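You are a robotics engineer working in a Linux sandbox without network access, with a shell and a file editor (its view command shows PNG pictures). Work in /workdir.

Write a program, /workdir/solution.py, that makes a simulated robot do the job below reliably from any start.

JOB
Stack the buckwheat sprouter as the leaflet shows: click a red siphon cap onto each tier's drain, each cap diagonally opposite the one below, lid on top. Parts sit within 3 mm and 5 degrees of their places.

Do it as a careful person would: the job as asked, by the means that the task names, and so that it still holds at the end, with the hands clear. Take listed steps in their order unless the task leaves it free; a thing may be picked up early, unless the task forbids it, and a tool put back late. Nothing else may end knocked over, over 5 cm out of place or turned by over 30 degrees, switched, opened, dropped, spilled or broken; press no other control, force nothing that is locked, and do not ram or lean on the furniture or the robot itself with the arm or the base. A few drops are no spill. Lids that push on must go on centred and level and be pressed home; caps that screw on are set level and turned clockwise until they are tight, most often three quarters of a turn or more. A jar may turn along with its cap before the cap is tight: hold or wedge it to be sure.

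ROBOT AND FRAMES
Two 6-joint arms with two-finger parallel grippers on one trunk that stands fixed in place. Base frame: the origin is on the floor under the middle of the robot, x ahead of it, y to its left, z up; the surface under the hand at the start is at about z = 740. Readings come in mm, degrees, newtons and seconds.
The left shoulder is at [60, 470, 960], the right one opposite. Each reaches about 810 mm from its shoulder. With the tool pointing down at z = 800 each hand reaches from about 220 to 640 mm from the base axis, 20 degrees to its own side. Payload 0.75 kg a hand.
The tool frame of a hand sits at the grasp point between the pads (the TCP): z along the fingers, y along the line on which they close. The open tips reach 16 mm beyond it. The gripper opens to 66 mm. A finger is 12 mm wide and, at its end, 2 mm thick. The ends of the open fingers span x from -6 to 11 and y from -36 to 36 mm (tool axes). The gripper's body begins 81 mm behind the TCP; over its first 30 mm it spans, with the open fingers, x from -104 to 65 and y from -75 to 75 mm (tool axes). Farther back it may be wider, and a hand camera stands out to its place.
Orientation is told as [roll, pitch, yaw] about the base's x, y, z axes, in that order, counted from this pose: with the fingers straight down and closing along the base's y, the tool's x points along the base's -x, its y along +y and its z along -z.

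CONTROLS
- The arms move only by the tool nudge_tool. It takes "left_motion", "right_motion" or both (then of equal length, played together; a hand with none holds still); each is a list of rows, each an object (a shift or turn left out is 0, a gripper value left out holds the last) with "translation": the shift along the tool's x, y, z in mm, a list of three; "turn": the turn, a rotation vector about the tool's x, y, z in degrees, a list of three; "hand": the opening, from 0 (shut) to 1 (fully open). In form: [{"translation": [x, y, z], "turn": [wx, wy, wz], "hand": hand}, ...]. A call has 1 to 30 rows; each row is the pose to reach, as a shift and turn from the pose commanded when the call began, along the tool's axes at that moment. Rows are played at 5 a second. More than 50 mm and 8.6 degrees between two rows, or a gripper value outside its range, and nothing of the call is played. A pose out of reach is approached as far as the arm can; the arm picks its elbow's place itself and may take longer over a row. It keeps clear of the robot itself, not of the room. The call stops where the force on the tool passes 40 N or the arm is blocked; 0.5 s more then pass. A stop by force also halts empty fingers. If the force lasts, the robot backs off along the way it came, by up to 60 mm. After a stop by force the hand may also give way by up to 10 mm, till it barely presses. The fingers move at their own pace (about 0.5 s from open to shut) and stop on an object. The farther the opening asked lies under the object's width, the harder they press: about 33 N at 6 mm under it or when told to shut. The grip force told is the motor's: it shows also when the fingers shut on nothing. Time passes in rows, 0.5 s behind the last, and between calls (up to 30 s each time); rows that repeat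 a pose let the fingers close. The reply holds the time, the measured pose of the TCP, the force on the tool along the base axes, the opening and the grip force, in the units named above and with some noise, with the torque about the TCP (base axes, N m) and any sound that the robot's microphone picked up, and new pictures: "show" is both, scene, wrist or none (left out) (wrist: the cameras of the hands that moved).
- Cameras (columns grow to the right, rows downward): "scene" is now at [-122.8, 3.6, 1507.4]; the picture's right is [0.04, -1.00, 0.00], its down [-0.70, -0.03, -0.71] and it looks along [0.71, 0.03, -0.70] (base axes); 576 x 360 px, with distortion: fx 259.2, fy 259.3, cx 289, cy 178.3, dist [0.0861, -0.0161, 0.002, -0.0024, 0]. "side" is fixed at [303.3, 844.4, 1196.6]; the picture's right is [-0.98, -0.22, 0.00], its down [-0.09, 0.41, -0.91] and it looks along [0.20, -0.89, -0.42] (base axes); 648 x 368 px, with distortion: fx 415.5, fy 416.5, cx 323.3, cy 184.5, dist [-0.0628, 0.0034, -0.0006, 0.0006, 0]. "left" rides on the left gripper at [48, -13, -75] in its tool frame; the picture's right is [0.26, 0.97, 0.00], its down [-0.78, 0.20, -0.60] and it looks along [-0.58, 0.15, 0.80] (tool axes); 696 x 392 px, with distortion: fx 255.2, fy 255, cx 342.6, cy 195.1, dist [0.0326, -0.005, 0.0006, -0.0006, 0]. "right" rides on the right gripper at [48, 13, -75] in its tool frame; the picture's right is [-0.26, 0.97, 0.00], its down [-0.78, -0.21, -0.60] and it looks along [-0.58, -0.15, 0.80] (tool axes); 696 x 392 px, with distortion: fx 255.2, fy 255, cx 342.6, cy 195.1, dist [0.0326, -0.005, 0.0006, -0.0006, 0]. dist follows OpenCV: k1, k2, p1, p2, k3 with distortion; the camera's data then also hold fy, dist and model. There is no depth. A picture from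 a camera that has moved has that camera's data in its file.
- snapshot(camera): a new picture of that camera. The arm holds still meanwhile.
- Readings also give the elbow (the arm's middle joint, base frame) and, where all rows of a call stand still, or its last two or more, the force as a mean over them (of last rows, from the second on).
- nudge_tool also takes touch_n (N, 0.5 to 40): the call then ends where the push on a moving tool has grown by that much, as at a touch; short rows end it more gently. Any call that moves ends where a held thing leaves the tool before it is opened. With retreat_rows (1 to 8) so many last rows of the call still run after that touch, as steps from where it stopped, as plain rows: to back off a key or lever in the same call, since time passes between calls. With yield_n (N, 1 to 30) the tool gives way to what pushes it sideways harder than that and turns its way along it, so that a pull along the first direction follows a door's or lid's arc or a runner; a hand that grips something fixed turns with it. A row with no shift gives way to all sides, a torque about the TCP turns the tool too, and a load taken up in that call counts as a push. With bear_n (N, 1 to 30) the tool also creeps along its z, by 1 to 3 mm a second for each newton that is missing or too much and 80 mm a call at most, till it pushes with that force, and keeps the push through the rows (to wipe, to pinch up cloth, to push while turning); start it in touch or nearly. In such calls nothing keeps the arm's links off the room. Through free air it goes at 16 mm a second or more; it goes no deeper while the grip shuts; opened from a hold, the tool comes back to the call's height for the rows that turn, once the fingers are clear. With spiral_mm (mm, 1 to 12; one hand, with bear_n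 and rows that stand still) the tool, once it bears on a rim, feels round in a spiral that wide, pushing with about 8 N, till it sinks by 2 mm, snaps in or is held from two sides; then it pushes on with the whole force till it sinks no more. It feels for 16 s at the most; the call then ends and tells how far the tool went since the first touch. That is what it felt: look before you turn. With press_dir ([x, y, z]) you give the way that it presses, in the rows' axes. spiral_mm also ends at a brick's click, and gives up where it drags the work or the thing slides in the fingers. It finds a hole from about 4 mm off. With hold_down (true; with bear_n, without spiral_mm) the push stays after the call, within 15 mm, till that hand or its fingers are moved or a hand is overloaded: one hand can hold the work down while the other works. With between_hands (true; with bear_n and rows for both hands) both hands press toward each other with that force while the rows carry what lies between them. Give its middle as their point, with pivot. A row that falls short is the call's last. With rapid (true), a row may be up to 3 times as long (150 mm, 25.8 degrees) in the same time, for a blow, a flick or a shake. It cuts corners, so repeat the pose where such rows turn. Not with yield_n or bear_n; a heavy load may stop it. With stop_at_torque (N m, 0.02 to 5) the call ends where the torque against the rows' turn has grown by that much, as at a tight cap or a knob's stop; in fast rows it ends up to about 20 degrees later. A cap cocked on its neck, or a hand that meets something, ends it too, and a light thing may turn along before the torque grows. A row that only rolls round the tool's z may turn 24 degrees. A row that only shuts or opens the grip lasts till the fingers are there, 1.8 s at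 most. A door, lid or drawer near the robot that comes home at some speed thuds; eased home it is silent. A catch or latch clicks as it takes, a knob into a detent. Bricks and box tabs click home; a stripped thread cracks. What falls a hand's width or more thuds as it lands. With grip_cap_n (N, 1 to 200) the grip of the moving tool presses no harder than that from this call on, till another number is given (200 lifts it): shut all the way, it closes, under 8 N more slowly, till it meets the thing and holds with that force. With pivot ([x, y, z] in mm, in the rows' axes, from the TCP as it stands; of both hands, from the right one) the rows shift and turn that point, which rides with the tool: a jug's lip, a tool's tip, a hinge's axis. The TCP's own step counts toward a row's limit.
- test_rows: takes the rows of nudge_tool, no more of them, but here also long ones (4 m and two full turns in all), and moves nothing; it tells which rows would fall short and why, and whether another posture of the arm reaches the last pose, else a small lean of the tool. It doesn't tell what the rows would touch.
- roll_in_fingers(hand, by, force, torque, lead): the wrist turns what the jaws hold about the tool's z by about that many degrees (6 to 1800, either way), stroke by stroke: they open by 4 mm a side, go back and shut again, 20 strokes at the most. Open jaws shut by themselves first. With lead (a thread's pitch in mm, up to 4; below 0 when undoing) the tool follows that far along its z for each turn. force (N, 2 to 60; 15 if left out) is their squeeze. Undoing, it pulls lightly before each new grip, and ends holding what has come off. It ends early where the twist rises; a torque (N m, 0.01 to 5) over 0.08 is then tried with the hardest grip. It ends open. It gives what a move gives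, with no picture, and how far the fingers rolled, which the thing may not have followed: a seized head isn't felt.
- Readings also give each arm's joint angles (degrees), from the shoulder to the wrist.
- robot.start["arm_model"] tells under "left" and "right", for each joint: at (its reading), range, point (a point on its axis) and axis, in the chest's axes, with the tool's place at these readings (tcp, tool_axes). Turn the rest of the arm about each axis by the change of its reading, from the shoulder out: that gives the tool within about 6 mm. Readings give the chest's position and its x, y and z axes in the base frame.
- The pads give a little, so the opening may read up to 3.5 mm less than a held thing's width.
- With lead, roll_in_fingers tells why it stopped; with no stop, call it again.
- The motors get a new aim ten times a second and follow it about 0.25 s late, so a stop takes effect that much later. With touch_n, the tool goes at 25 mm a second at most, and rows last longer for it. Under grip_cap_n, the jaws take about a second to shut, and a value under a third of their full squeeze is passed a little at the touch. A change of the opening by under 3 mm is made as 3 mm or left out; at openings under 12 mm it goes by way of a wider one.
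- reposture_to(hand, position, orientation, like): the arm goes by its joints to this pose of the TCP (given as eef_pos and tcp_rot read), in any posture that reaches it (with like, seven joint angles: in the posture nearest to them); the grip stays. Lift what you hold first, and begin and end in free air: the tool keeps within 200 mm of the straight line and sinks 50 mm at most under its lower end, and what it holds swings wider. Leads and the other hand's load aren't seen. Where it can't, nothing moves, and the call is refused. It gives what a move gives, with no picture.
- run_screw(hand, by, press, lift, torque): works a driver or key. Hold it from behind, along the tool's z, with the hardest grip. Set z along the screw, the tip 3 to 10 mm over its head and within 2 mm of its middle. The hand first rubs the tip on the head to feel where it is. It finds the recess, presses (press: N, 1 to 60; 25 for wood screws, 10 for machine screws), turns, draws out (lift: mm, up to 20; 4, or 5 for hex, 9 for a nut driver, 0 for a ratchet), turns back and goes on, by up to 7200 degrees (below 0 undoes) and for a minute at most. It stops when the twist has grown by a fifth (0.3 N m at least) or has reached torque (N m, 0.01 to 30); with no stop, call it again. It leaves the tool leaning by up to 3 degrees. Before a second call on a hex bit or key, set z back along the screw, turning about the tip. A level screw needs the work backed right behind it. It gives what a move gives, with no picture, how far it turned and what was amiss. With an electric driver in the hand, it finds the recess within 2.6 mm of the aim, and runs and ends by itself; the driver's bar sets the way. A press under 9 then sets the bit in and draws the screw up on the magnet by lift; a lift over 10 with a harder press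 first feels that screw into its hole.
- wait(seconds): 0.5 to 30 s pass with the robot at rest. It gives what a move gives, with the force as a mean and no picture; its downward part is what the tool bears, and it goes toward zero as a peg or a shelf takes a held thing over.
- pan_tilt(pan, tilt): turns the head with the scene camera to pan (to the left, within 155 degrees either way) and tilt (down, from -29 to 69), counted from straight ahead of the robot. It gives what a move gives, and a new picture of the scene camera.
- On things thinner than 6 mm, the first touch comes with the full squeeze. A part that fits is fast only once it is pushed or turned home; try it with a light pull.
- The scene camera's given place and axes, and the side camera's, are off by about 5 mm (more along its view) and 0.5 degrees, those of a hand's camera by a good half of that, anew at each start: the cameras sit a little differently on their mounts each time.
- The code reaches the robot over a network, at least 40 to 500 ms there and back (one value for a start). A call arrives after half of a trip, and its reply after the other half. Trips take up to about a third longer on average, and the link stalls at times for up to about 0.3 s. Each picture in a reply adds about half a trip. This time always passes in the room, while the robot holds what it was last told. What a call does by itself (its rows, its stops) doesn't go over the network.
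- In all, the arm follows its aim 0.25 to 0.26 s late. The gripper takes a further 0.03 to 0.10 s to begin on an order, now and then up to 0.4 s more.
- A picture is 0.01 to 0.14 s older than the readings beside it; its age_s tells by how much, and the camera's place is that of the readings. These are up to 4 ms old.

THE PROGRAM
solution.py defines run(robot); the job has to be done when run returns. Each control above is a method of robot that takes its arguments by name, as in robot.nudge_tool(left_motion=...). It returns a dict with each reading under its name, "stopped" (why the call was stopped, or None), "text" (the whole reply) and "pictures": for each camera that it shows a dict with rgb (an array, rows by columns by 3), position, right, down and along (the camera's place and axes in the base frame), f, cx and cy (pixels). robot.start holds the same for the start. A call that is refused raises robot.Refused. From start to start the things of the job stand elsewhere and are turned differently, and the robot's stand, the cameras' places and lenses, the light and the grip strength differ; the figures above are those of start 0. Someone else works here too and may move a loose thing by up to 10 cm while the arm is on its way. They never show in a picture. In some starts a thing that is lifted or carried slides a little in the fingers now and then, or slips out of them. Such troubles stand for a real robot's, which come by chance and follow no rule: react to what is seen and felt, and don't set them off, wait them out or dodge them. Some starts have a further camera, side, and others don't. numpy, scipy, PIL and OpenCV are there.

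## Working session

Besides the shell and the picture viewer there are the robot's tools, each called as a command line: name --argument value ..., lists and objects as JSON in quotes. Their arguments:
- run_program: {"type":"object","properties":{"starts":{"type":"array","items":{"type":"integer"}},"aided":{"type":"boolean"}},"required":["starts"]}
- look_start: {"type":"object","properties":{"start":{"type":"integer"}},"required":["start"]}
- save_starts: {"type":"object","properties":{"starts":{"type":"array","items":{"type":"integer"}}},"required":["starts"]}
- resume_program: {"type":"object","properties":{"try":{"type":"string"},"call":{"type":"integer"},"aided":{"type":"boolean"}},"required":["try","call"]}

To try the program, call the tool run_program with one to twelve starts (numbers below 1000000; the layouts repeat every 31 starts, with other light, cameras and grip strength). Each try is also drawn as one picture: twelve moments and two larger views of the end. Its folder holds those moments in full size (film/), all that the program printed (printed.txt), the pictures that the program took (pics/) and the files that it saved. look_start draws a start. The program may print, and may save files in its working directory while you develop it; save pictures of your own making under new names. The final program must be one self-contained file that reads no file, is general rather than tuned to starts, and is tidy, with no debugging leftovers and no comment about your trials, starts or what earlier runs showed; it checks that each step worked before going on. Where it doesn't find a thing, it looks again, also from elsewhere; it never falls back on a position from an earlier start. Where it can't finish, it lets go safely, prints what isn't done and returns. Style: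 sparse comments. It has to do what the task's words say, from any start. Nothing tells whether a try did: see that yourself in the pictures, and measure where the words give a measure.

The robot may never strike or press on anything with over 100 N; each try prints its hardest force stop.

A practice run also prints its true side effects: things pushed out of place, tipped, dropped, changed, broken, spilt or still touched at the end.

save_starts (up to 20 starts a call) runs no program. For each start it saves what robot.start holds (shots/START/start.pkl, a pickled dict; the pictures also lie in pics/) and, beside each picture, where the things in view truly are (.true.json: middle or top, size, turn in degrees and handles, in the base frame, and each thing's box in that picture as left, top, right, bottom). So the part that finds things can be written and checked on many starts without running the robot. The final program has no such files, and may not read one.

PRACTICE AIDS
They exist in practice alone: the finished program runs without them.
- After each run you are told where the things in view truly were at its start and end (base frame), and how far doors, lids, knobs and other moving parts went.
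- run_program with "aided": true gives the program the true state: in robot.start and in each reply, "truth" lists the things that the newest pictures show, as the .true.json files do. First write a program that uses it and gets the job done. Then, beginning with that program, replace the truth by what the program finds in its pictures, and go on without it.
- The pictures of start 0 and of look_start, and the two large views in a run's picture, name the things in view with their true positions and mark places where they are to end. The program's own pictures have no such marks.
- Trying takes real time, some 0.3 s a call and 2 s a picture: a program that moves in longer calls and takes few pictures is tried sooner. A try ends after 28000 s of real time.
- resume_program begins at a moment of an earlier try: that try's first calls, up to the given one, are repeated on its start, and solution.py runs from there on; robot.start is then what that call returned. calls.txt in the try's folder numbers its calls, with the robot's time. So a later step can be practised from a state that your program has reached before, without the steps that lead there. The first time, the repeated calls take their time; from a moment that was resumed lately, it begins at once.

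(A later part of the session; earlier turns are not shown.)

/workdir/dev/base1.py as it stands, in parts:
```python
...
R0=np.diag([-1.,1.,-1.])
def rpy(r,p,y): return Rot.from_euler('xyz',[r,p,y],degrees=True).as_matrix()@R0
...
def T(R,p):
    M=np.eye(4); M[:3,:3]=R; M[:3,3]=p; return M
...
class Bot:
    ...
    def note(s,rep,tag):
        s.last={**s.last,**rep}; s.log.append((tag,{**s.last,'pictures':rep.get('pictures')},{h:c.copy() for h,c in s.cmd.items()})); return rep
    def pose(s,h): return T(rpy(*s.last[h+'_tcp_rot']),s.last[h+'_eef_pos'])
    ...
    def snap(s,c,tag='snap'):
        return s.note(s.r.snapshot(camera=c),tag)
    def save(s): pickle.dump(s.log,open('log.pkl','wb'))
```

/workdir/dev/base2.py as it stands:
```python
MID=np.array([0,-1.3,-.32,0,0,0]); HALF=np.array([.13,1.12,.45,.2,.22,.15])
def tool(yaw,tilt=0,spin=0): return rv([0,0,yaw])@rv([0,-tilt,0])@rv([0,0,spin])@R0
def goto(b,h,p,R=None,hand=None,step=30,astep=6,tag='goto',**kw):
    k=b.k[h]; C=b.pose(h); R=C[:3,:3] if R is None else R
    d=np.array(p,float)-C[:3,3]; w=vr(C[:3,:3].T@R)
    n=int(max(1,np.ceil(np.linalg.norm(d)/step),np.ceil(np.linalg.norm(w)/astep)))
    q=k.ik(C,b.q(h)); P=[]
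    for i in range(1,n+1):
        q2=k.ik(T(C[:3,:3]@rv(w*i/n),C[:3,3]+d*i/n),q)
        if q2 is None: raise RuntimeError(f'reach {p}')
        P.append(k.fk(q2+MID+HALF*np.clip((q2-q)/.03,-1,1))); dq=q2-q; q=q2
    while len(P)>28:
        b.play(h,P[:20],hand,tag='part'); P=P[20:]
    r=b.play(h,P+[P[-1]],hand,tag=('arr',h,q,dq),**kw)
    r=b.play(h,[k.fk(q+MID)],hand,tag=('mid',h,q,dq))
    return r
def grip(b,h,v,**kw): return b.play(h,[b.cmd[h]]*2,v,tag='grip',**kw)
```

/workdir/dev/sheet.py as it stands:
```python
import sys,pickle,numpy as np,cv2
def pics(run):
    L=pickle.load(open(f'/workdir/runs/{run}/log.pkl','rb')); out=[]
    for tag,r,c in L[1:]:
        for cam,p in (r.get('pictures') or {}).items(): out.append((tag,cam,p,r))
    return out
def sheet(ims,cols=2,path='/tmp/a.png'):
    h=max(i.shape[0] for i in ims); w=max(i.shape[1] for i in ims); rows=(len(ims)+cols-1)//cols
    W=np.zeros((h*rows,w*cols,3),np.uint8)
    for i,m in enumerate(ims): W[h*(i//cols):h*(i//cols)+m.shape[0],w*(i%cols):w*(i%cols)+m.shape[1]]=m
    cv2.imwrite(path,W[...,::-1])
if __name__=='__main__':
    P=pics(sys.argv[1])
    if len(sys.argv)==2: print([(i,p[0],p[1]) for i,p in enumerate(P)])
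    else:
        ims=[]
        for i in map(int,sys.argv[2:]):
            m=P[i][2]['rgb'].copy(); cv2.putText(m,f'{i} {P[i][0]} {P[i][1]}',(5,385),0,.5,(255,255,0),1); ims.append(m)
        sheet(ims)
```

View /tmp/a.png

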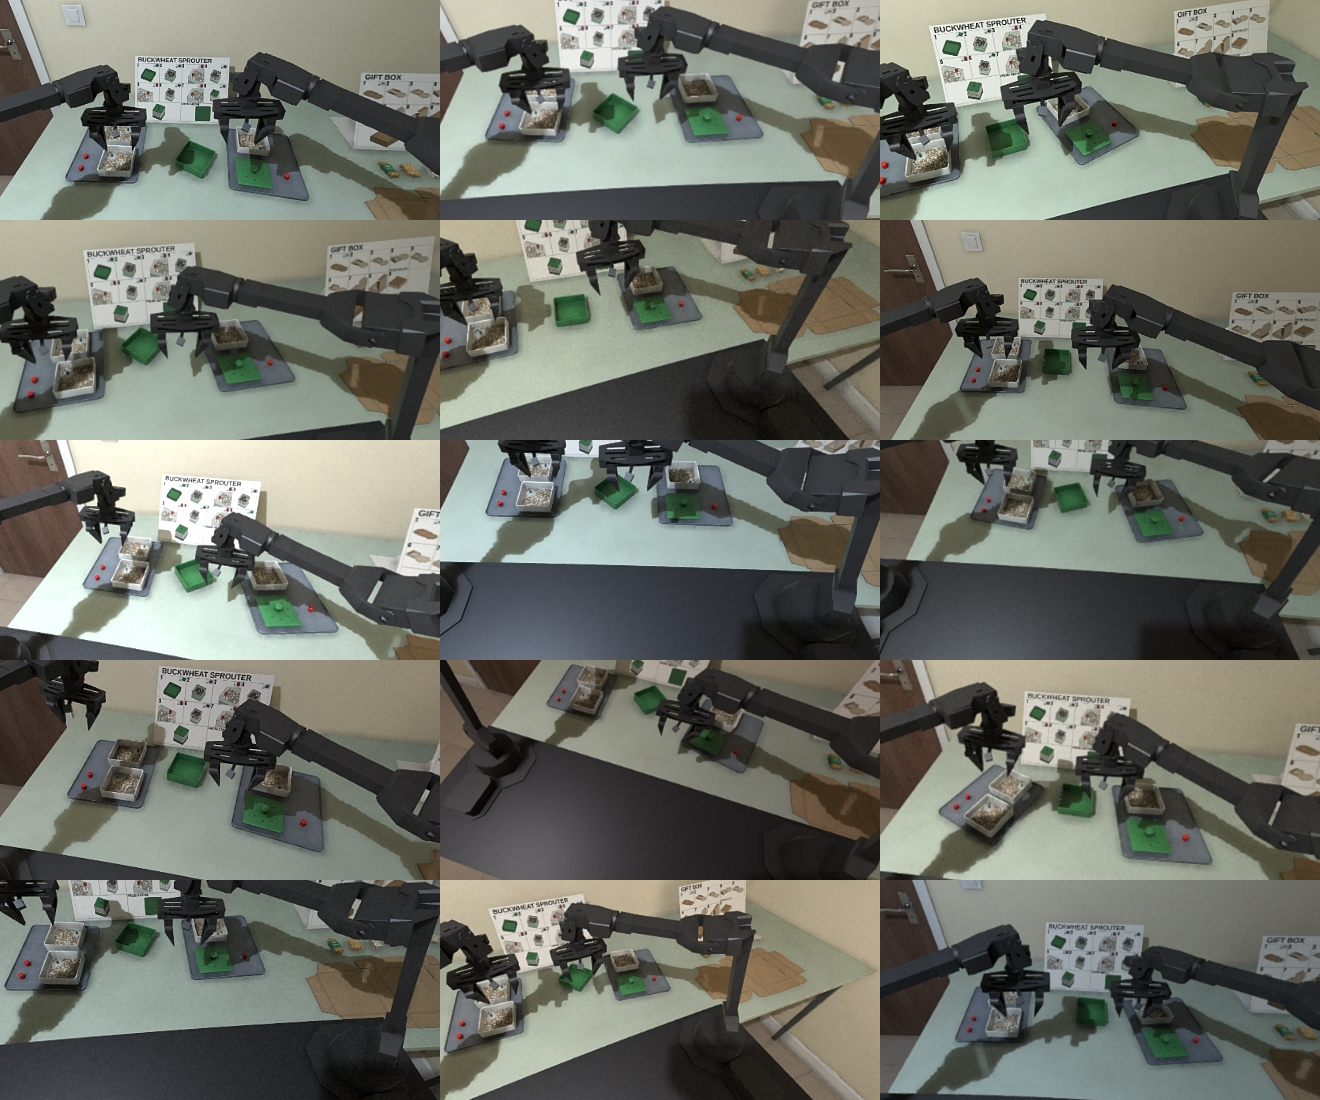

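View /tmp/b.png

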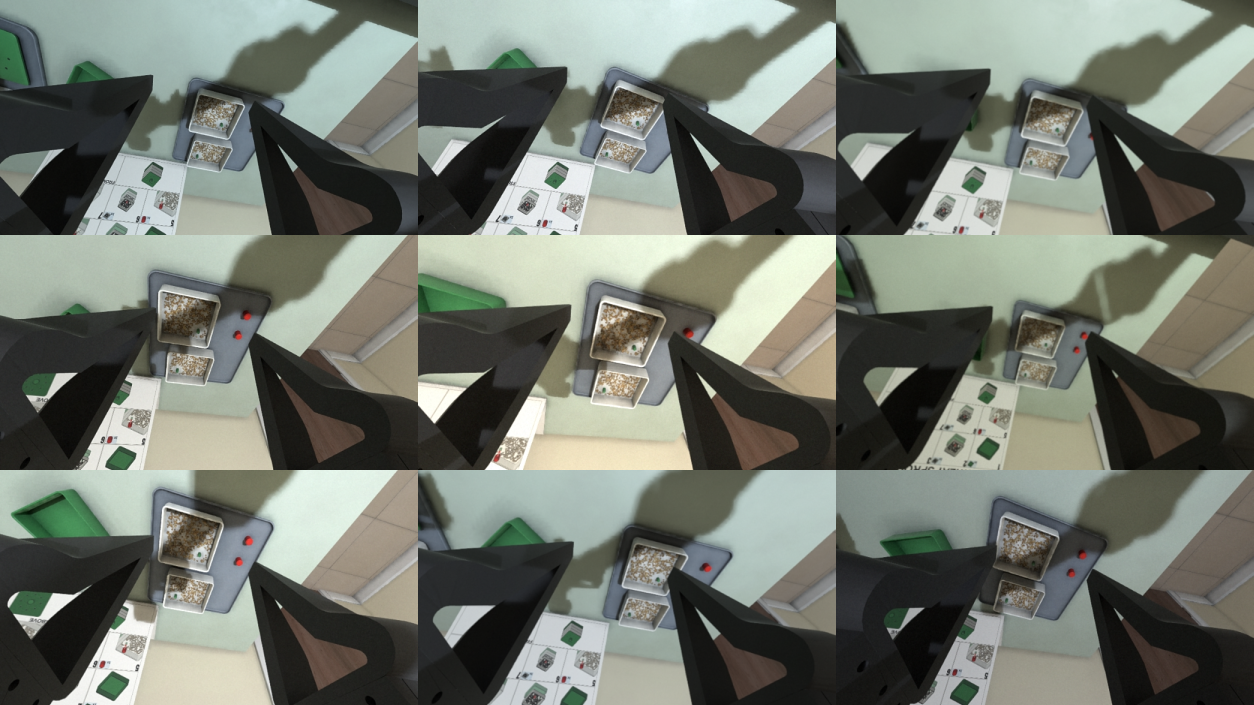

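```bash
cd /workdir
cat dev/base1.py dev/base2.py > solution.py; cat >> solution.py <<'E'
def run(robot):
    b=Bot(robot); rng=np.random.default_rng(0)
    th=robot.start['truth']
    get=lambda n:[np.array(t['centre']) for t in th if t['name']==n]
    tiers=get('sprouting tier'); caps=get('siphon cap'); lid=get('sprouter lid')[0]; basin=get('sprouter drip basin')[0]
    try:
        for h,sg in (('left',1),('right',-1)):
            p=[300,sg*480,980]
            b.cmd[h]=T(R0,p); r=b.note(robot.reposture_to(hand=h,position=p,orientation=[0,0,0]),'repo')
        b.note(robot.pan_tilt(pan=0,tilt=50),'scene')
        for h,sg in (('left',1),('right',-1)):
            goto(b,h,[330,sg*60,830],tool(-sg*90),hand=1); b.snap(h,'f66')
            for o in (.6,.3,0.05):
                grip(b,h,o); b.snap(h,'f')
            goto(b,h,[330,sg*100,900],hand=1)
            c=tiers[0] if sg>0 else lid
            def view(c,yaw,tilt,spin,d,tag,z=None):
                R=tool(yaw,tilt,spin); p=np.array([c[0],c[1],z or 782])-R[:,2]*d+R[:,0]*8
                try: goto(b,h,p,R)
                except RuntimeError as e: print(e); return
                b.snap(h,tag)
            for yaw,tilt,spin,d in [(0,0,0,100),(4,0,0,100),(0,0,0,100),(-4,0,0,100),(0,0,0,100),(0,0,0,150),(60,0,0,100),(120,0,0,100),(-60,0,0,100),(-120,0,0,100),(0,25,0,100),(-sg*30,45,0,120),(60,25,-60,100),(-60,25,60,100),(0,0,0,100)]:
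                view(c,yaw,tilt,spin,d,'tier0' if sg>0 else 'lid',None if sg>0 else 760)
            p=b.pose(h)[:3,3]
            for d in [(0,25,0),(0,0,0),(0,-25,0),(0,0,0)]:
                goto(b,h,p+d,R0); b.snap(h,'tier0' if sg>0 else 'lid')
            view(tiers[1] if sg>0 else tiers[2],-sg*20,15,0,100,'tier1' if sg>0 else 'tier2')
            view(caps[0] if sg>0 else caps[2],0,0,0,50,'cap')
            goto(b,h,b.pose(h)[:3,3]+[0,0,70])
            view(basin,-sg*45,30,0,110,'basin')
            goto(b,h,[300,sg*480,980],R0)
    finally:
        b.save()
E
```

```text
(no output)
```

run_program --starts '[0,7,11,30]' --aided true

```text
start 0: the program crashed; ended at 68 s after 52 calls; force stops 0; side effects: none; picture: runs/007_start0/film.png
truly, at the start (base frame, mm): sprouting tier middle [482.0, 260.0, 763.0], turned -1.0 degrees; sprouting tier middle [627.0, 283.0, 763.0], turned -91.0 degrees; sprouting tier middle [593.0, -298.0, 763.0], turned 168.0 degrees; sprouter lid middle [453.0, -257.0, 760.0], turned -102.0 degrees; sprouter drip basin middle [483.0, -30.0, 758.0], turned -3.0 degrees; siphon cap middle [454.0, 391.0, 753.0], turned -91.0 degrees; siphon cap middle [509.0, 390.0, 753.0], turned -91.0 degrees; siphon cap middle [428.0, -370.0, 753.0], turned -102.0 degrees; sprouter fittings tray middle [513.0, -311.0, 745.0], turned -102.0 degrees; sprouter parts tray middle [552.0, 304.0, 745.0], turned -91.0 degrees
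truly, at the end (base frame, mm): sprouting tier middle [482.0, 260.0, 763.0], turned -1.0 degrees; sprouting tier middle [627.0, 283.0, 763.0], turned -91.0 degrees; sprouting tier middle [593.0, -298.0, 763.0], turned 168.0 degrees; sprouter lid middle [453.0, -257.0, 760.0], turned -102.0 degrees; sprouter drip basin middle [483.0, -30.0, 758.0], turned -3.0 degrees; siphon cap middle [454.0, 391.0, 753.0], turned -91.0 degrees; siphon cap middle [509.0, 390.0, 753.0], turned -91.0 degrees; siphon cap middle [428.0, -370.0, 753.0], turned -102.0 degrees; sprouter parts tray middle [552.0, 304.0, 745.0], turned -91.0 degrees; brown gift box lid flap middle [315.0, -589.0, 741.0], turned to 0.0 degrees (shut 90.0, open 0.0); brown gift box lid middle [315.0, -685.0, 741.0], turned to 0.0 degrees (shut 90.0, open 0.0); brown gift box left lid wing middle [215.0, -682.0, 741.0], turned to 0.0 degrees (shut 90.0, open 0.0); brown gift box right lid wing middle [416.0, -682.0, 741.0], turned to 0.0 degrees (shut 90.0, open 0.0); sprouter fittings tray middle [513.0, -311.0, 745.0], turned -102.0 degrees; brown gift box back wall middle [315.0, -786.0, 741.0], turned to -0.0 degrees (shut 90.0, open 0.0); granola bar middle [510.0, -720.0, 748.0], turned -87.0 degrees
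truly, parts that move: brown gift box lid flap turns from 90 (shut) to 0 (open) degrees: 0 at the start, 0 to 0 on the way, 0 at the end; brown gift box lid turns from 90 (shut) to 0 (open) degrees: 0 at the start, 0 to 0 on the way, 0 at the end; brown gift box left lid wing turns from 90 (shut) to 0 (open) degrees: 0 at the start, 0 to 0 on the way, 0 at the end; brown gift box right lid wing turns from 90 (shut) to 0 (open) degrees: 0 at the start, 0 to 0 on the way, 0 at the end; brown gift box back wall turns from 90 (shut) to 0 (open) degrees: -0 at the start, -0 to -0 on the way, -0 at the end
('arr', 'left', array([  23.09332985,    3.7995443 ,  143.65653785, -201.96422468,
         13.1275869 ,  196.49797379]), array([ -3.53056415,  -0.15486498,   3.45871616, -27.04307248,
         7.26792695,  19.92141941])) None ["left hand out of reach, approached as far as the arm can: row 5 (row 5: the arm can't take that pose from this posture; short by 8.0 mm and 5.0 degrees)"]
Traceback (most recent call last):
  File "solution.py", line 99, in run
    view(c,yaw,tilt,spin,d,'tier0' if sg>0 else 'lid',None if sg>0 else 760)
    ~~~~^^^^^^^^^^^^^^^^^^^^^^^^^^^^^^^^^^^^^^^^^^^^^^^^^^^^^^^^^^^^^^^^^^^^
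  File "solution.py", line 95, in view
    try: goto(b,h,p,R)
         ~~~~^^^^^^^^^
  File "solution.py", line 73, in goto
    r=b.play(h,P+[P[-1]],hand,tag=('arr',h,q,dq),**kw)
  File "solution.py", line 46, in play
    rep=s.r.nudge_tool(**{h+'_motion':rows},**kw); s.cmd[h]=poses[-1].copy()
Refused: row 1 steps farther than a row can; nothing moved

start 7: the program crashed; ended at 47 s after 43 calls; force stops 0; side effects: none; picture: runs/007_start7/film.png
truly, at the start (base frame, mm): sprouting tier middle [480.0, 208.0, 763.0], turned -2.0 degrees; sprouting tier middle [626.0, 228.0, 763.0], turned -92.0 degrees; sprouting tier middle [589.0, -391.0, 763.0], turned 175.0 degrees; sprouter lid middle [446.0, -369.0, 760.0], turned -95.0 degrees; sprouter drip basin middle [521.0, -75.0, 758.0], turned 84.0 degrees; siphon cap middle [455.0, 339.0, 753.0], turned -92.0 degrees; siphon cap middle [510.0, 337.0, 753.0], turned -92.0 degrees; siphon cap middle [436.0, -484.0, 753.0], turned -95.0 degrees; sprouter parts tray middle [552.0, 251.0, 745.0], turned -92.0 degrees; sprouter fittings tray middle [512.0, -415.0, 745.0], turned -95.0 degrees
truly, at the end (base frame, mm): sprouting tier middle [480.0, 208.0, 763.0], turned -2.0 degrees; sprouting tier middle [626.0, 228.0, 763.0], turned -92.0 degrees; sprouting tier middle [589.0, -391.0, 763.0], turned 175.0 degrees; sprouter lid middle [446.0, -369.0, 760.0], turned -95.0 degrees; sprouter drip basin middle [521.0, -75.0, 758.0], turned 84.0 degrees; siphon cap middle [455.0, 339.0, 753.0], turned -92.0 degrees; siphon cap middle [510.0, 337.0, 753.0], turned -92.0 degrees; siphon cap middle [436.0, -484.0, 753.0], turned -95.0 degrees; sprouter parts tray middle [552.0, 251.0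, 745.0], turned -92.0 degrees; brown gift box lid flap middle [315.0, -689.0, 741.0], turned to 0.0 degrees (shut 90.0, open 0.0); sprouter fittings tray middle [512.0, -415.0, 745.0], turned -95.0 degrees; brown gift box lid middle [315.0, -785.0, 741.0], turned to 0.0 degrees (shut 90.0, open 0.0); brown gift box left lid wing middle [215.0, -782.0, 741.0], turned to 0.0 degrees (shut 90.0, open 0.0); brown gift box right lid wing middle [415.0, -782.0, 741.0], turned to 0.0 degrees (shut 90.0, open 0.0)
truly, parts that move: brown gift box lid flap turns from 90 (shut) to 0 (open) degrees: 0 at the start, 0 to 0 on the way, 0 at the end; brown gift box lid turns from 90 (shut) to 0 (open) degrees: 0 at the start, 0 to 0 on the way, 0 at the end; brown gift box left lid wing turns from 90 (shut) to 0 (open) degrees: 0 at the start, 0 to 0 on the way, 0 at the end; brown gift box right lid wing turns from 90 (shut) to 0 (open) degrees: 0 at the start, 0 to 0 on the way, 0 at the end
part None ['left hand out of reach, approached as far as the arm can: row 5 (row 5: joint 6 at its end (1 is at the shoulder); short by 2.0 mm and 7.0 degrees)']
('arr', 'left', array([ 3.15137296e+01,  3.12481495e+01,  7.90142518e+01, -2.79771720e-02,
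        6.97804823e+01,  3.31471194e+02]), array([-0.02481799, -0.09334769,  0.15041215, -0.00810938, -0.05556778,
        5.97799114])) None ['left hand out of reach, approached as far as the arm can: row 1 (row 1: joint 6 at its end (1 is at the shoulder); short by 1.0 mm and 6.0 degrees)']
Traceback (most recent call last):
  File "solution.py", line 99, in run
    view(c,yaw,tilt,spin,d,'tier0' if sg>0 else 'lid',None if sg>0 else 760)
    ~~~~^^^^^^^^^^^^^^^^^^^^^^^^^^^^^^^^^^^^^^^^^^^^^^^^^^^^^^^^^^^^^^^^^^^^
  File "solution.py", line 95, in view
    try: goto(b,h,p,R)
         ~~~~^^^^^^^^^
  File "solution.py", line 73, in goto
    r=b.play(h,P+[P[-1]],hand,tag=('arr',h,q,dq),**kw)
  File "solution.py", line 46, in play
    rep=s.r.nudge_tool(**{h+'_motion':rows},**kw); s.cmd[h]=poses[-1].copy()
Refused: row 1 steps farther than a row can; nothing moved

start 11: the program crashed; ended at 64 s after 52 calls; force stops 0; side effects: none; picture: runs/007_start11/film.png
truly, at the start (base frame, mm): sprouting tier middle [485.0, 290.0, 763.0], turned 0.0 degrees; sprouting tier middle [630.0, 315.0, 763.0], turned -90.0 degrees; sprouting tier middle [578.0, -226.0, 763.0], turned -166.0 degrees; sprouter lid middle [435.0, -251.0, 760.0], turned -76.0 degrees; sprouter drip basin middle [534.0, 49.0, 758.0], turned 125.0 degrees; siphon cap middle [455.0, 420.0, 753.0], turned -90.0 degrees; siphon cap middle [510.0, 420.0, 753.0], turned -90.0 degrees; siphon cap middle [462.0, -362.0, 753.0], turned -76.0 degrees; sprouter parts tray middle [555.0, 335.0, 745.0], turned -90.0 degrees; sprouter fittings tray middle [512.0, -273.0, 745.0], turned -76.0 degrees
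truly, at the end (base frame, mm): sprouting tier middle [485.0, 290.0, 763.0], turned 0.0 degrees; sprouting tier middle [630.0, 315.0, 763.0], turned -90.0 degrees; sprouting tier middle [578.0, -226.0, 763.0], turned -166.0 degrees; sprouter lid middle [435.0, -251.0, 760.0], turned -76.0 degrees; sprouter drip basin middle [534.0, 49.0, 758.0], turned 125.0 degrees; siphon cap middle [455.0, 420.0, 753.0], turned -90.0 degrees; siphon cap middle [510.0, 420.0, 753.0], turned -90.0 degrees; siphon cap middle [462.0, -362.0, 753.0], turned -76.0 degrees; sprouter parts tray middle [555.0, 335.0, 745.0], turned -90.0 degrees; brown gift box lid flap middle [315.0, -589.0, 741.0], turned to 0.0 degrees (shut 90.0, open 0.0); brown gift box lid middle [315.0, -685.0, 741.0], turned to 0.0 degrees (shut 90.0, open 0.0); brown gift box left lid wing middle [215.0, -682.0, 741.0], turned to 0.0 degrees (shut 90.0, open 0.0); brown gift box right lid wing middle [416.0, -682.0, 741.0], turned to 0.0 degrees (shut 90.0, open 0.0); sprouter fittings tray middle [512.0, -273.0, 745.0], turned -76.0 degrees; brown gift box back wall middle [315.0, -786.0, 741.0], turned to -0.0 degrees (shut 90.0, open 0.0); granola bar middle [510.0, -720.0, 748.0], turned -87.0 degrees
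truly, parts that move: brown gift box lid flap turns from 90 (shut) to 0 (open) degrees: 0 at the start, 0 to 0 on the way, 0 at the end; brown gift box lid turns from 90 (shut) to 0 (open) degrees: 0 at the start, 0 to 0 on the way, 0 at the end; brown gift box left lid wing turns from 90 (shut) to 0 (open) degrees: 0 at the start, 0 to 0 on the way, 0 at the end; brown gift box right lid wing turns from 90 (shut) to 0 (open) degrees: 0 at the start, 0 to 0 on the way, 0 at the end; brown gift box back wall turns from 90 (shut) to 0 (open) degrees: -0 at the start, -0 to -0 on the way, -0 at the end
('arr', 'left', array([ 15.95964942,   2.83544011, 145.12275734, -39.82282992,
       -15.53060672,  28.69564457]), array([-4.04352004,  0.12317008,  3.11732865, -7.69239146, -8.16332593,
        0.08261319])) None ["left hand out of reach, approached as far as the arm can: row 5 (row 5: the arm can't take that pose from this posture; short by 10.0 mm and 6.0 degrees)"]
Traceback (most recent call last):
  File "solution.py", line 99, in run
    view(c,yaw,tilt,spin,d,'tier0' if sg>0 else 'lid',None if sg>0 else 760)
    ~~~~^^^^^^^^^^^^^^^^^^^^^^^^^^^^^^^^^^^^^^^^^^^^^^^^^^^^^^^^^^^^^^^^^^^^
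  File "solution.py", line 95, in view
    try: goto(b,h,p,R)
         ~~~~^^^^^^^^^
  File "solution.py", line 73, in goto
    r=b.play(h,P+[P[-1]],hand,tag=('arr',h,q,dq),**kw)
  File "solution.py", line 46, in play
    rep=s.r.nudge_tool(**{h+'_motion':rows},**kw); s.cmd[h]=poses[-1].copy()
Refused: row 1 steps farther than a row can; nothing moved

start 30: the program crashed; ended at 43 s after 43 calls; force stops 0; side effects: none; picture: runs/007_start30/film.png
truly, at the start (base frame, mm): sprouting tier middle [485.0, 218.0, 763.0], turned 0.0 degrees; sprouting tier middle [629.0, 244.0, 763.0], turned -90.0 degrees; sprouting tier middle [577.0, -369.0, 763.0], turned -172.0 degrees; sprouter lid middle [432.0, -378.0, 760.0], turned -82.0 degrees; sprouter drip basin middle [563.0, -125.0, 758.0], turned -5.0 degrees; siphon cap middle [453.0, 347.0, 753.0], turned -90.0 degrees; siphon cap middle [508.0, 348.0, 753.0], turned -90.0 degrees; siphon cap middle [448.0, -492.0, 753.0], turned -82.0 degrees; sprouter fittings tray middle [507.0, -409.0, 745.0], turned -82.0 degrees
truly, at the end (base frame, mm): sprouting tier middle [485.0, 218.0, 763.0], turned 0.0 degrees; sprouting tier middle [629.0, 244.0, 763.0], turned -90.0 degrees; sprouting tier middle [577.0, -369.0, 763.0], turned -172.0 degrees; sprouter lid middle [432.0, -378.0, 760.0], turned -82.0 degrees; sprouter drip basin middle [563.0, -125.0, 758.0], turned -5.0 degrees; siphon cap middle [453.0, 347.0, 753.0], turned -90.0 degrees; siphon cap middle [508.0, 348.0, 753.0], turned -90.0 degrees; siphon cap middle [448.0, -492.0, 753.0], turned -82.0 degrees; sprouter parts tray middle [554.0, 263.0, 745.0], turned -90.0 degrees; brown gift box lid flap middle [315.0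, -689.0, 741.0], turned to 0.0 degrees (shut 90.0, open 0.0); sprouter fittings tray middle [507.0, -409.0, 745.0], turned -82.0 degrees; brown gift box lid middle [315.0, -785.0, 741.0], turned to 0.0 degrees (shut 90.0, open 0.0); brown gift box left lid wing middle [215.0, -782.0, 741.0], turned to 0.0 degrees (shut 90.0, open 0.0); brown gift box right lid wing middle [415.0, -782.0, 741.0], turned to 0.0 degrees (shut 90.0, open 0.0)
truly, parts that move: brown gift box lid flap turns from 90 (shut) to 0 (open) degrees: 0 at the start, 0 to 0 on the way, 0 at the end; brown gift box lid turns from 90 (shut) to 0 (open) degrees: 0 at the start, 0 to 0 on the way, 0 at the end; brown gift box left lid wing turns from 90 (shut) to 0 (open) degrees: 0 at the start, 0 to 0 on the way, 0 at the end; brown gift box right lid wing turns from 90 (shut) to 0 (open) degrees: 0 at the start, 0 to 0 on the way, 0 at the end
part None ['left hand out of reach, approached as far as the arm can: row 5 (row 5: joint 6 at its end (1 is at the shoulder); short by 1.0 mm and 5.0 degrees)']
('arr', 'left', array([ 3.02131906e+01,  3.10976243e+01,  7.92663796e+01, -2.21189058e-02,
        6.96775300e+01,  3.30173742e+02]), array([-0.02065981, -0.0886511 ,  0.14478186, -0.02072349, -0.05610858,
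        5.98648724])) None ['left hand out of reach, approached as far as the arm can: row 1 (row 1: joint 6 at its end (1 is at the shoulder); short by 1.0 mm and 6.0 degrees)']
Traceback (most recent call last):
  File "solution.py", line 99, in run
    view(c,yaw,tilt,spin,d,'tier0' if sg>0 else 'lid',None if sg>0 else 760)
    ~~~~^^^^^^^^^^^^^^^^^^^^^^^^^^^^^^^^^^^^^^^^^^^^^^^^^^^^^^^^^^^^^^^^^^^^
  File "solution.py", line 95, in view
    try: goto(b,h,p,R)
         ~~~~^^^^^^^^^
  File "solution.py", line 73, in goto
    r=b.play(h,P+[P[-1]],hand,tag=('arr',h,q,dq),**kw)
  File "solution.py", line 46, in play
    rep=s.r.nudge_tool(**{h+'_motion':rows},**kw); s.cmd[h]=poses[-1].copy()
Refused: row 1 steps farther than a row can; nothing moved
```

```bash
cd /workdir; python3 - <<'E'
import sys; sys.path.insert(0,'/workdir/dev')
from sheet import *
P=pics('007_start7')
ims=[]
for i in (1,2,3,4):
    m=(255*(P[i][2]['rgb']/255.)**.6).astype(np.uint8).copy()
    for x in range(0,696,50): cv2.line(m,(x,0),(x,6),(255,0,0)); cv2.putText(m,str(x),(x,16),0,.35,(255,0,0))
    for y in range(0,392,50): cv2.line(m,(0,y),(6,y),(255,0,0)); cv2.putText(m,str(y),(8,y+4),0,.35,(255,0,0))
    print(P[i][3]['left_opening']); ims.append(m)
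ims.append(P[0][2]['rgb']); ims.append(P[5][2]['rgb'])
sheet(ims)
E
```

```text
65.9
40.0
20.0
4.1
```

View /tmp/a.png

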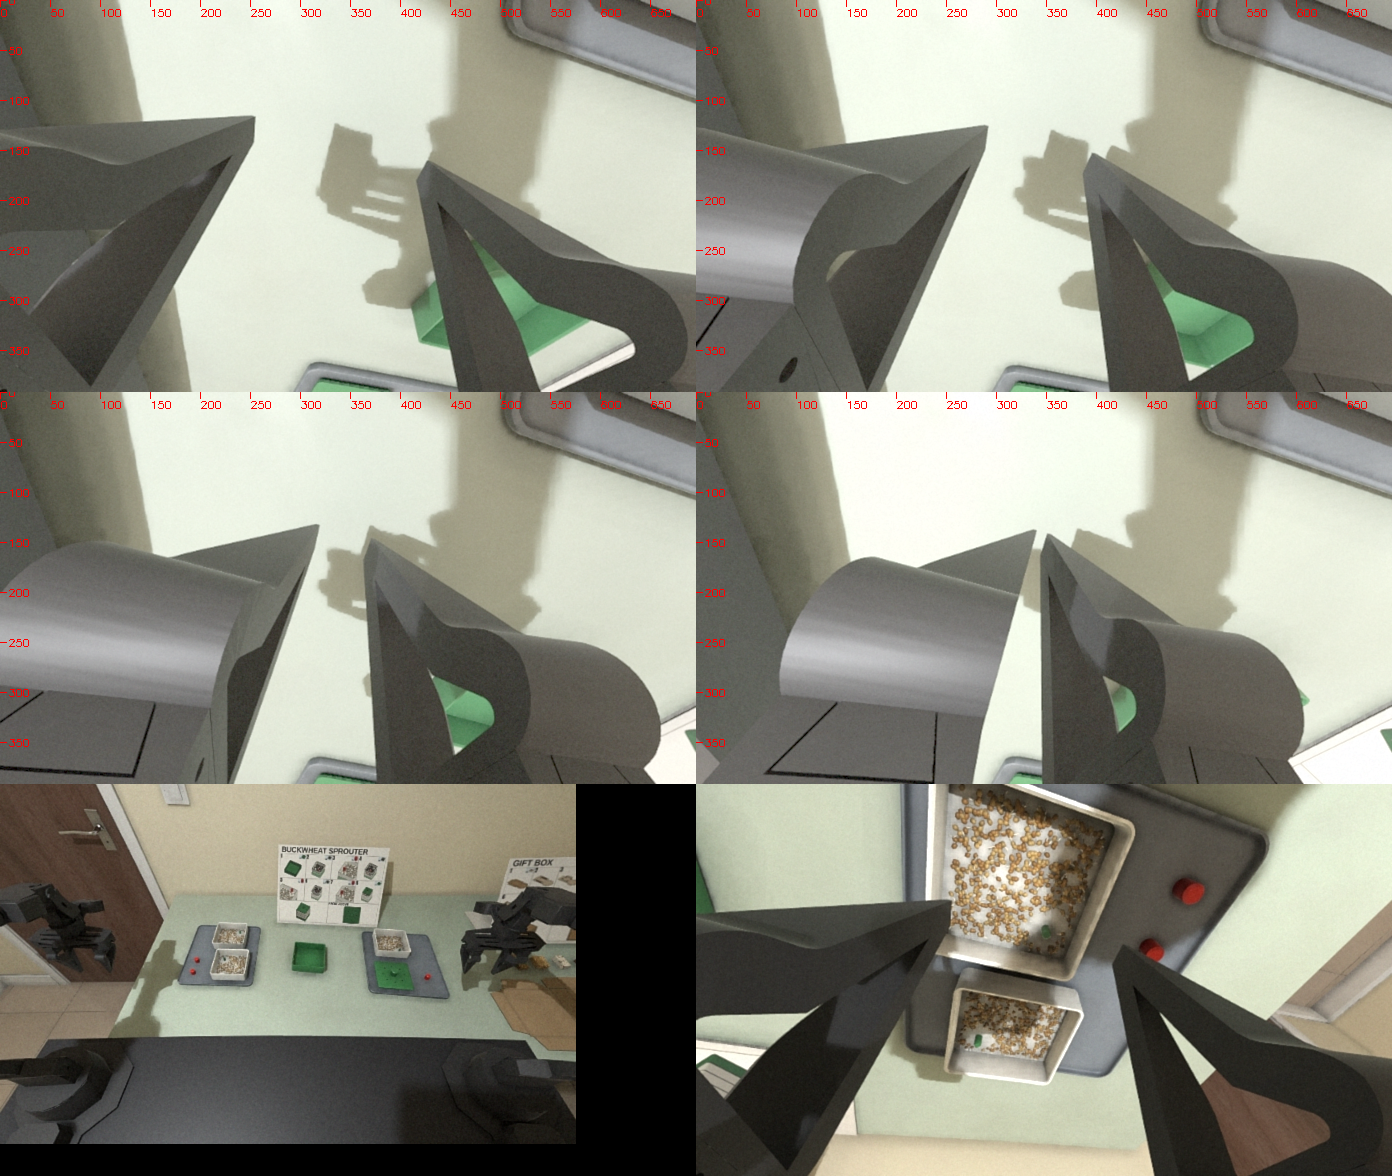

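```bash
cd /workdir; mkdir -p src; cat > src/p0_geom.py <<'E'
import cv2
import numpy as np
from scipy.spatial.transform import Rotation

DOWN = np.diag([-1.0, 1.0, -1.0])
UP = np.array([0.0, 0.0, 1.0])


def rot(vector):
    return Rotation.from_rotvec(vector, degrees=True).as_matrix()


def rotvec(matrix):
    return Rotation.from_matrix(matrix).as_rotvec(degrees=True)


def frame(R=np.eye(3), p=(0, 0, 0)):
    M = np.eye(4)
    M[:3, :3], M[:3, 3] = R, p
    return M


def inv(M):
    return frame(M[:3, :3].T, -M[:3, :3].T @ M[:3, 3])


def apply(M, points):
    return np.asarray(points, float) @ M[:3, :3].T + M[:3, 3]


def step_of(six):
    return frame(rot(six[3:]), six[:3])


def six_of(M):
    return np.r_[M[:3, 3], rotvec(M[:3, :3])]


def flat(x, y, z, yaw=0.0):
    return frame(rot([0, 0, yaw]), (x, y, z))


def shifted(M, by):
    return frame(M[:3, :3], M[:3, 3] + by)


def bearing(v):
    return float(np.degrees(np.arctan2(v[1], v[0])))


def heading(angle):
    return np.array([np.cos(np.radians(angle)), np.sin(np.radians(angle)), 0.0])


def wrap(angle, period=360.0):
    return (angle + period / 2) % period - period / 2


def norm(v):
    return np.linalg.norm(v, axis=-1)


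def unit(v):
    return v / np.maximum(norm(v), 1e-9)[..., None]
E
cat > dev/vis0.py <<'E'
import sys; sys.path[:0]=['/workdir/src','/workdir/dev']
from p0_geom import *
class Picture:
    def __init__(self, data):
        self.rgb = np.ascontiguousarray(data['rgb'], np.uint8)
        self.focal = np.array([data['f'], data.get('fy', data['f'])])
        self.centre = np.array([data['cx'], data['cy']])
        self.dist = np.array(data.get('dist', np.zeros(5)), float)
        axes = np.array([data['right'], data['down'], data['along']]).T
        self.told = frame(Rotation.from_matrix(axes).as_matrix(), data['position'])
        self.log = np.log(cv2.GaussianBlur(self.rgb.astype(np.float32), (0, 0), 0.6) + 25)
        self.free = np.ones(self.rgb.shape[:2], np.float32)
    def project(self, points):
        z = np.maximum(points[..., 2], 5.0)
        x, y = points[..., 0] / z, points[..., 1] / z
        k1, k2, p1, p2, k3 = self.dist
        r = np.minimum(x * x + y * y, 3.0)
        radial = 1 + r * (k1 + r * (k2 + r * k3))
        u = x * radial + 2 * p1 * x * y + p2 * (r + 2 * x * x)
        v = y * radial + 2 * p2 * x * y + p1 * (r + 2 * y * y)
        return np.stack([u, v], -1) * self.focal + self.centre
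    def rays(self, pixels):
        p = (np.reshape(pixels, (-1, 1, 2)) - self.centre) / self.focal
        p = cv2.undistortPoints(p, np.eye(3), self.dist)[:, 0]
        return np.c_[p, np.ones(len(p))]
def sample(image, pixels):
    p = np.ascontiguousarray(pixels, np.float32).reshape(len(pixels), -1, 2)
    return cv2.remap(image, p, None, cv2.INTER_LINEAR).reshape(pixels.shape[:-1] + image.shape[2:])
def profiles(pic, ends, reach, step=0.5):
    along = ends[:, 1] - ends[:, 0]
    normal = unit(along[:, ::-1] * [1, -1])
    taps = ends[:, :1] + along[:, None] * np.linspace(0.05, 0.95, 9)[:, None]
    offs = np.arange(-reach - step, reach + 1.5 * step, step)
    px = taps[:, None] + normal[:, None, None] * offs[:, None, None]
    v = sample(pic.log, px).mean(2)
    ok = sample(pic.free, px[:, :, ::4]).min(2) > 0.99
    g = (v[:, 2:] - v[:, :-2]) / (2 * step) * (ok[:, 2:] & ok[:, :-2])[..., None]
    return normal, offs[1:-1], g, ok[:, len(offs)//2]
def nominal(h):
    s = 1 if h == 'left' else -1
    along = unit(np.array([-0.577, s * 0.1527, 0.8025])); right = unit(np.array([s * along[1] * s, -along[0], 0.0]))
    return frame(np.array([right, np.cross(along, right), along]).T, [48, -13 * s, -75])
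E
cat > dev/fing.py <<'E'
from vis0 import *
from sheet import *
from base1 import rpy
from scipy.optimize import least_squares
np.set_printoptions(precision=3,suppress=True,linewidth=200)
S=[pickle.load(open(f'/workdir/shots/{s}/start.pkl','rb')) for s in range(31)]
for h in('left','right'):
    M=np.array([six_of(inv(frame(rpy(*d[h+'_tcp_rot']),d[h+'_eef_pos']))@Picture(d['pictures'][h]).told@inv(nominal(h))) for d in S])
    print(h,M.mean(0),M.std(0))
P=pics('007_start7'); pic=Picture(P[1][2]); N=nominal('left')
def onplane(px,y):
    d=pic.rays(np.array(px,float))@N[:3,:3].T; return N[:3,3]+d*((y-N[1,3])/d[:,1])[:,None]
print(onplane([(255,116),(255,133),(108,391)],-33)); print(onplane([(427,160),(417,180),(457,391)],33))
print(onplane([(1036-696,138),(970-696,391)],-2))
E
cd dev; python3 fing.py
```

```text
left [ 0.463  0.215  0.164  0.008  0.019 -0.008] [0.93  0.961 0.164 0.048 0.056 0.073]
right [ 0.242 -0.242  0.727  0.008  0.027  0.002] [0.194 0.2   0.155 0.058 0.057 0.064]
[[ 12.598 -33.      7.161]
 [  6.019 -33.      8.466]
 [ -1.93  -33.    -61.936]]
[[  7.921  33.     16.787]
 [ -1.806  33.     16.366]
 [-17.878  33.    -52.723]]
[[   1.937   -2.      31.17 ]
 [-207.858   -2.      -1.443]]
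```

```bash
cd /workdir/dev; cat > fing.py <<'E'
from vis0 import *
from sheet import *
from base1 import rpy
np.set_printoptions(precision=3,suppress=True,linewidth=200)
S=[pickle.load(open(f'/workdir/shots/{s}/start.pkl','rb')) for s in range(31)]
def model(g,o,camy):
    xn,xf,kf,ko,m,t,zt=g; segs=[]; inside=[]
    for s in(1,-1):
        y=s*o/2
        def add(a,b,n):
            p=np.linspace(a,b,n+1); segs.extend(np.stack([p[:-1],p[1:]],1)); inside.extend([[ (xn+xf)/2+3,y+s*1,z-4] for z in p[1:,2]])
        add([xn+ko*2,y+s*(t+m*2),zt-2],[xn+ko*26,y+s*(t+m*26),zt-26],8)
        if s*(y-camy)>3:
            add([xf-kf*2,y,zt-2],[xf-kf*55,y,zt-55],12)
            add([xf+1,y,zt],[xn-1,y,zt],3)
    return np.array(segs),np.array(inside)
sets=[]
for r in('007_start0','007_start7','007_start11','007_start30'):
    P=pics(r); sets.append(('left',[(Picture(P[i][2]),P[i][3]['left_opening']) for i in(1,2,3,4)],P[1][3],P[1][2]))
for d in S:
    for h in('left','right'): sets.append((h,[(Picture(d['pictures'][h]),d[h+'_opening'])],d,d['pictures'][h]))
g=np.array([6.,-3,.23,.15,.4,2,16]); X=np.zeros((len(sets),6)); sig=np.array([2,2,2,.3,.3,.3])
def pix(g,x,h,pic,o):
    e,ins=model(g,o,nominal(h)[1,3]); C=inv(nominal(h)@step_of(x)); return pic.project(apply(C,e)),pic.project(apply(C,ins))
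for it,reach in enumerate([25,25,20,15,10,6,4,3,3,3]):
    n=7+6*len(sets); A=np.zeros((n,n)); b=np.zeros(n); res=[]
    for k,(h,ps,_,_) in enumerate(sets):
        idx=np.r_[np.arange(7),7+6*k+np.arange(6)]
        for pic,o in ps:
            e,ins=pix(g,X[k],h,pic,o); nrm,offs,G,ok=profiles(pic,e,reach)
            pol=np.sign(((e.mean(1)-ins)*nrm).sum(1)); s=G.mean(2)*pol[:,None]
            j=np.clip(s.argmax(1),1,len(offs)-2); I=np.arange(len(s)); a,c,d=s[I,j-1],s[I,j],s[I,j+1]
            r=offs[j]+.25*np.clip((a-d)/np.minimum(a-2*c+d,-1e-6),-1,1)
            w=ok*(c>.05)/(1+(r/(reach/5))**2)**2/.3**2
            v=np.r_[g,X[k]]; J=np.array([((pix(u[:7],u[7:],h,pic,o)[0]-e).mean(1)*nrm).sum(1)/1e-3 for u in v+1e-3*np.eye(13)]).T
            A[np.ix_(idx,idx)]+=J.T@(J*w[:,None]); b[idx]+=J.T@(w*r); res+=list(r[ok])
        A[idx[7:],idx[7:]]+=1/sig**2; b[idx[7:]]-=X[k]/sig**2
    A[range(7),range(7)]+=1/np.array([2,2,.05,.05,.05,1,1])**2
    d=np.linalg.solve(A,b); g+=d[:7]; X+=d[7:].reshape(-1,6); print(g,np.median(np.abs(res)))
for h in('left','right'):
    I=[i for i,s in enumerate(sets) if s[0]==h and i>3]; Y=np.array([np.r_[(nominal(h)@step_of(X[i]))[:3,3],X[i,3:]] for i in I]); print(h,Y.mean(0),Y.std(0))
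    M=np.array([(inv(frame(rpy(*sets[i][2][h+'_tcp_rot']),sets[i][2][h+'_eef_pos']))@Picture(sets[i][3]).told)[:3,3] for i in I]); print([np.corrcoef(M[:,j],Y[:,j])[0,1] for j in range(3)])
print(X[:4]); print(X[[4,4+14,4+22,4+60]])
ims=[]
for k,j in((1,0),(1,2),(4,0),(5,0)):
    h,ps,_,_=sets[k]; pic,o=ps[j]; m=pic.rgb.copy()
    for e in pix(g,X[k],h,pic,o)[0]: cv2.line(m,*[tuple(np.round(p*8).astype(int)) for p in e],(255,0,0),1,cv2.LINE_AA,3)
    ims.append(m)
sheet(ims)
E
python3 fing.py
```

```text
[ 8.412 -1.407  0.187  0.209  0.37   0.622 16.184] 6.889245731723104
[ 8.228 -1.672  0.173  0.207  0.406  0.811 16.364] 0.9158356934041547
[ 8.039 -1.778  0.168  0.202  0.423  1.454 16.448] 0.32460962688951117
[ 7.858 -1.85   0.166  0.204  0.419  2.045 16.425] 0.27309897089179214
[ 7.794 -1.886  0.165  0.212  0.388  2.42  16.331] 0.22202681661370471
[ 7.835 -1.895  0.164  0.22   0.362  2.363 16.295] 0.17440959982315657
[ 7.881 -1.882  0.163  0.225  0.345  2.267 16.277] 0.15289073439530057
[ 7.92  -1.841  0.164  0.231  0.327  2.218 16.268] 0.14813372142958464
[ 7.935 -1.818  0.164  0.234  0.315  2.194 16.264] 0.14380283895071705
[ 7.95  -1.796  0.165  0.238  0.304  2.173 16.262] 0.1441983945656844
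left [ 48.169  -9.191 -74.708   0.38   -1.522  -0.518] [1.61  1.244 2.142 0.231 0.495 0.334]
[np.float64(0.13219584575636983), np.float64(0.43662010957371483), np.float64(0.023006210882565232)]
right [ 48.078   9.465 -75.344   0.383   1.693   0.331] [2.053 1.273 3.272 0.324 0.391 0.282]
[np.float64(0.14090278700862757), np.float64(-0.16775099268269555), np.float64(0.18763699081262739)]
[[ 1.068  0.705  0.782  0.666  0.145 -0.051]
 [ 1.     0.57   3.331  0.469  0.243 -0.229]
 [ 0.977  2.982  0.354 -0.173  0.415 -0.036]
 [ 1.076  2.045  2.222  0.312  0.08   0.014]]
[[ 4.507  0.556  0.518  0.506 -1.596 -0.417]
 [ 4.29   0.164  2.994  0.11  -1.456 -0.571]
 [ 4.609  3.376 -0.014 -0.033 -1.412 -0.446]
 [ 4.445  1.877  2.169  0.167 -1.665 -0.319]]
```

View /tmp/a.png

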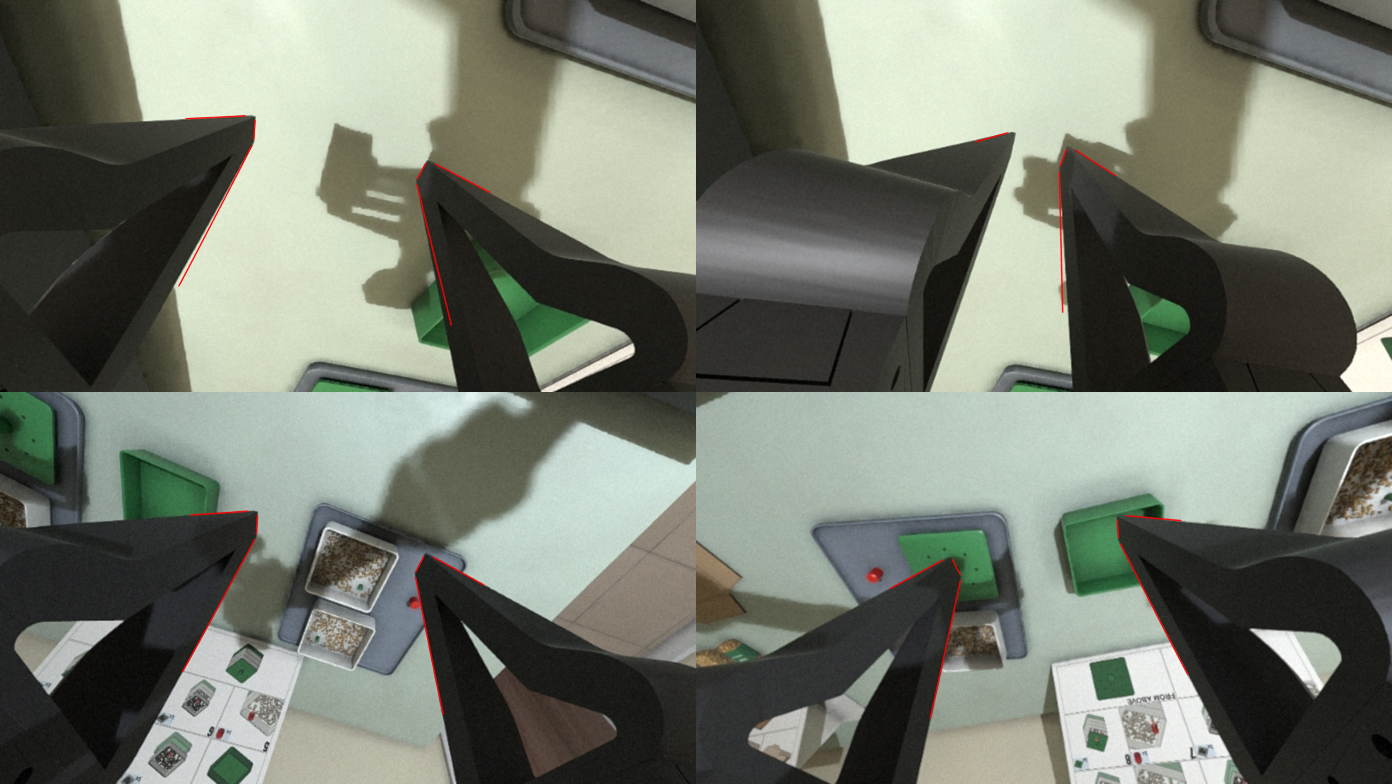

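```bash
cd /workdir/dev; python3 - <<'E'
s=open('fing.py').read()
s=s.replace("xn,xf,kf,ko,m,t,zt=g","xn,xf,kf,ko,m,t,zt,u0,us=g")
s=s.replace("add([xf-kf*2,y,zt-2],[xf-kf*55,y,zt-55],12)","add([xf-kf*2,y+s*(u0+us*2),zt-2],[xf-kf*55,y+s*(u0+us*55),zt-55],12)")
s=s.replace("add([xf+1,y,zt],[xn-1,y,zt],3)","add([xf+1,y+s*u0,zt],[xn-1,y+s*u0,zt],3)")
s=s.replace("[6.,-3,.23,.15,.4,2,16]","[7.,-2,.23,.15,.4,2,16,0,0]").replace("n=7+","n=9+").replace("np.arange(7),7+","np.arange(9),9+").replace("u[:7],u[7:]","u[:9],u[9:]").replace("eye(13)","eye(15)").replace("idx[7:]","idx[9:]")
s=s.replace("A[range(7),range(7)]+=1/np.array([2,2,.05,.05,.05,1,1])**2","A[range(9),range(9)]+=1/np.array([2,2,.05,.05,.05,1,1,1,.05])**2").replace("d[:7]","d[:9]").replace("d[7:]","d[9:]")
open('fing.py','w').write(s)
E
python3 fing.py
```

```text
[ 7.591 -1.702  0.332  0.193  0.435  2.649 16.268  0.118  0.077] 5.7097284140178575
[ 7.869 -1.496  0.355  0.206  0.417  2.726 16.012  0.018  0.096] 0.6785074592170992
[ 7.949 -1.532  0.358  0.205  0.421  2.592 15.974  0.014  0.099] 0.2012409598094017
[ 8.146 -1.563  0.359  0.203  0.43   2.096 15.892  0.02   0.1  ] 0.15639558774194748
[ 8.232 -1.579  0.36   0.201  0.435  1.93  15.814  0.014  0.1  ] 0.11821948598180584
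[ 8.291 -1.579  0.36   0.199  0.44   1.819 15.769  0.009  0.101] 0.10601141629857824
[ 8.336 -1.564  0.361  0.198  0.444  1.745 15.748  0.006  0.101] 0.09913045809858873
[ 8.358 -1.55   0.361  0.197  0.445  1.715 15.734  0.006  0.101] 0.09698160496512695
[ 8.365 -1.547  0.361  0.197  0.446  1.707 15.725  0.005  0.101] 0.09362071478473596
[ 8.371 -1.542  0.361  0.197  0.446  1.706 15.72   0.006  0.101] 0.09278660460323873
left [ 48.143 -12.761 -74.784  -0.04    0.195  -0.098] [1.81  1.661 2.184 0.166 0.164 0.168]
[np.float64(0.10369567156302875), np.float64(0.3448030196937896), np.float64(-0.007014228136358387)]
right [ 47.975  13.138 -75.241   0.009  -0.062  -0.03 ] [2.299 1.636 3.412 0.196 0.205 0.231]
[np.float64(0.15182627725734718), np.float64(-0.11029083790716745), np.float64(0.18706962665708712)]
[[ 1.083 -0.426 -0.126 -0.087  0.149 -0.018]
 [ 0.862 -0.476  2.544 -0.231  0.329 -0.186]
 [ 1.61   2.834 -0.435 -0.346  0.104  0.005]
 [ 0.857  1.58   1.618 -0.007  0.202  0.107]]
[[ 0.918 -0.37  -0.062 -0.02   0.195 -0.125]
 [ 0.832 -0.48   2.555 -0.233  0.306 -0.231]
 [ 1.321  2.974 -0.585 -0.261  0.207 -0.083]
 [ 1.211  1.496  1.724 -0.02  -0.035  0.027]]
```

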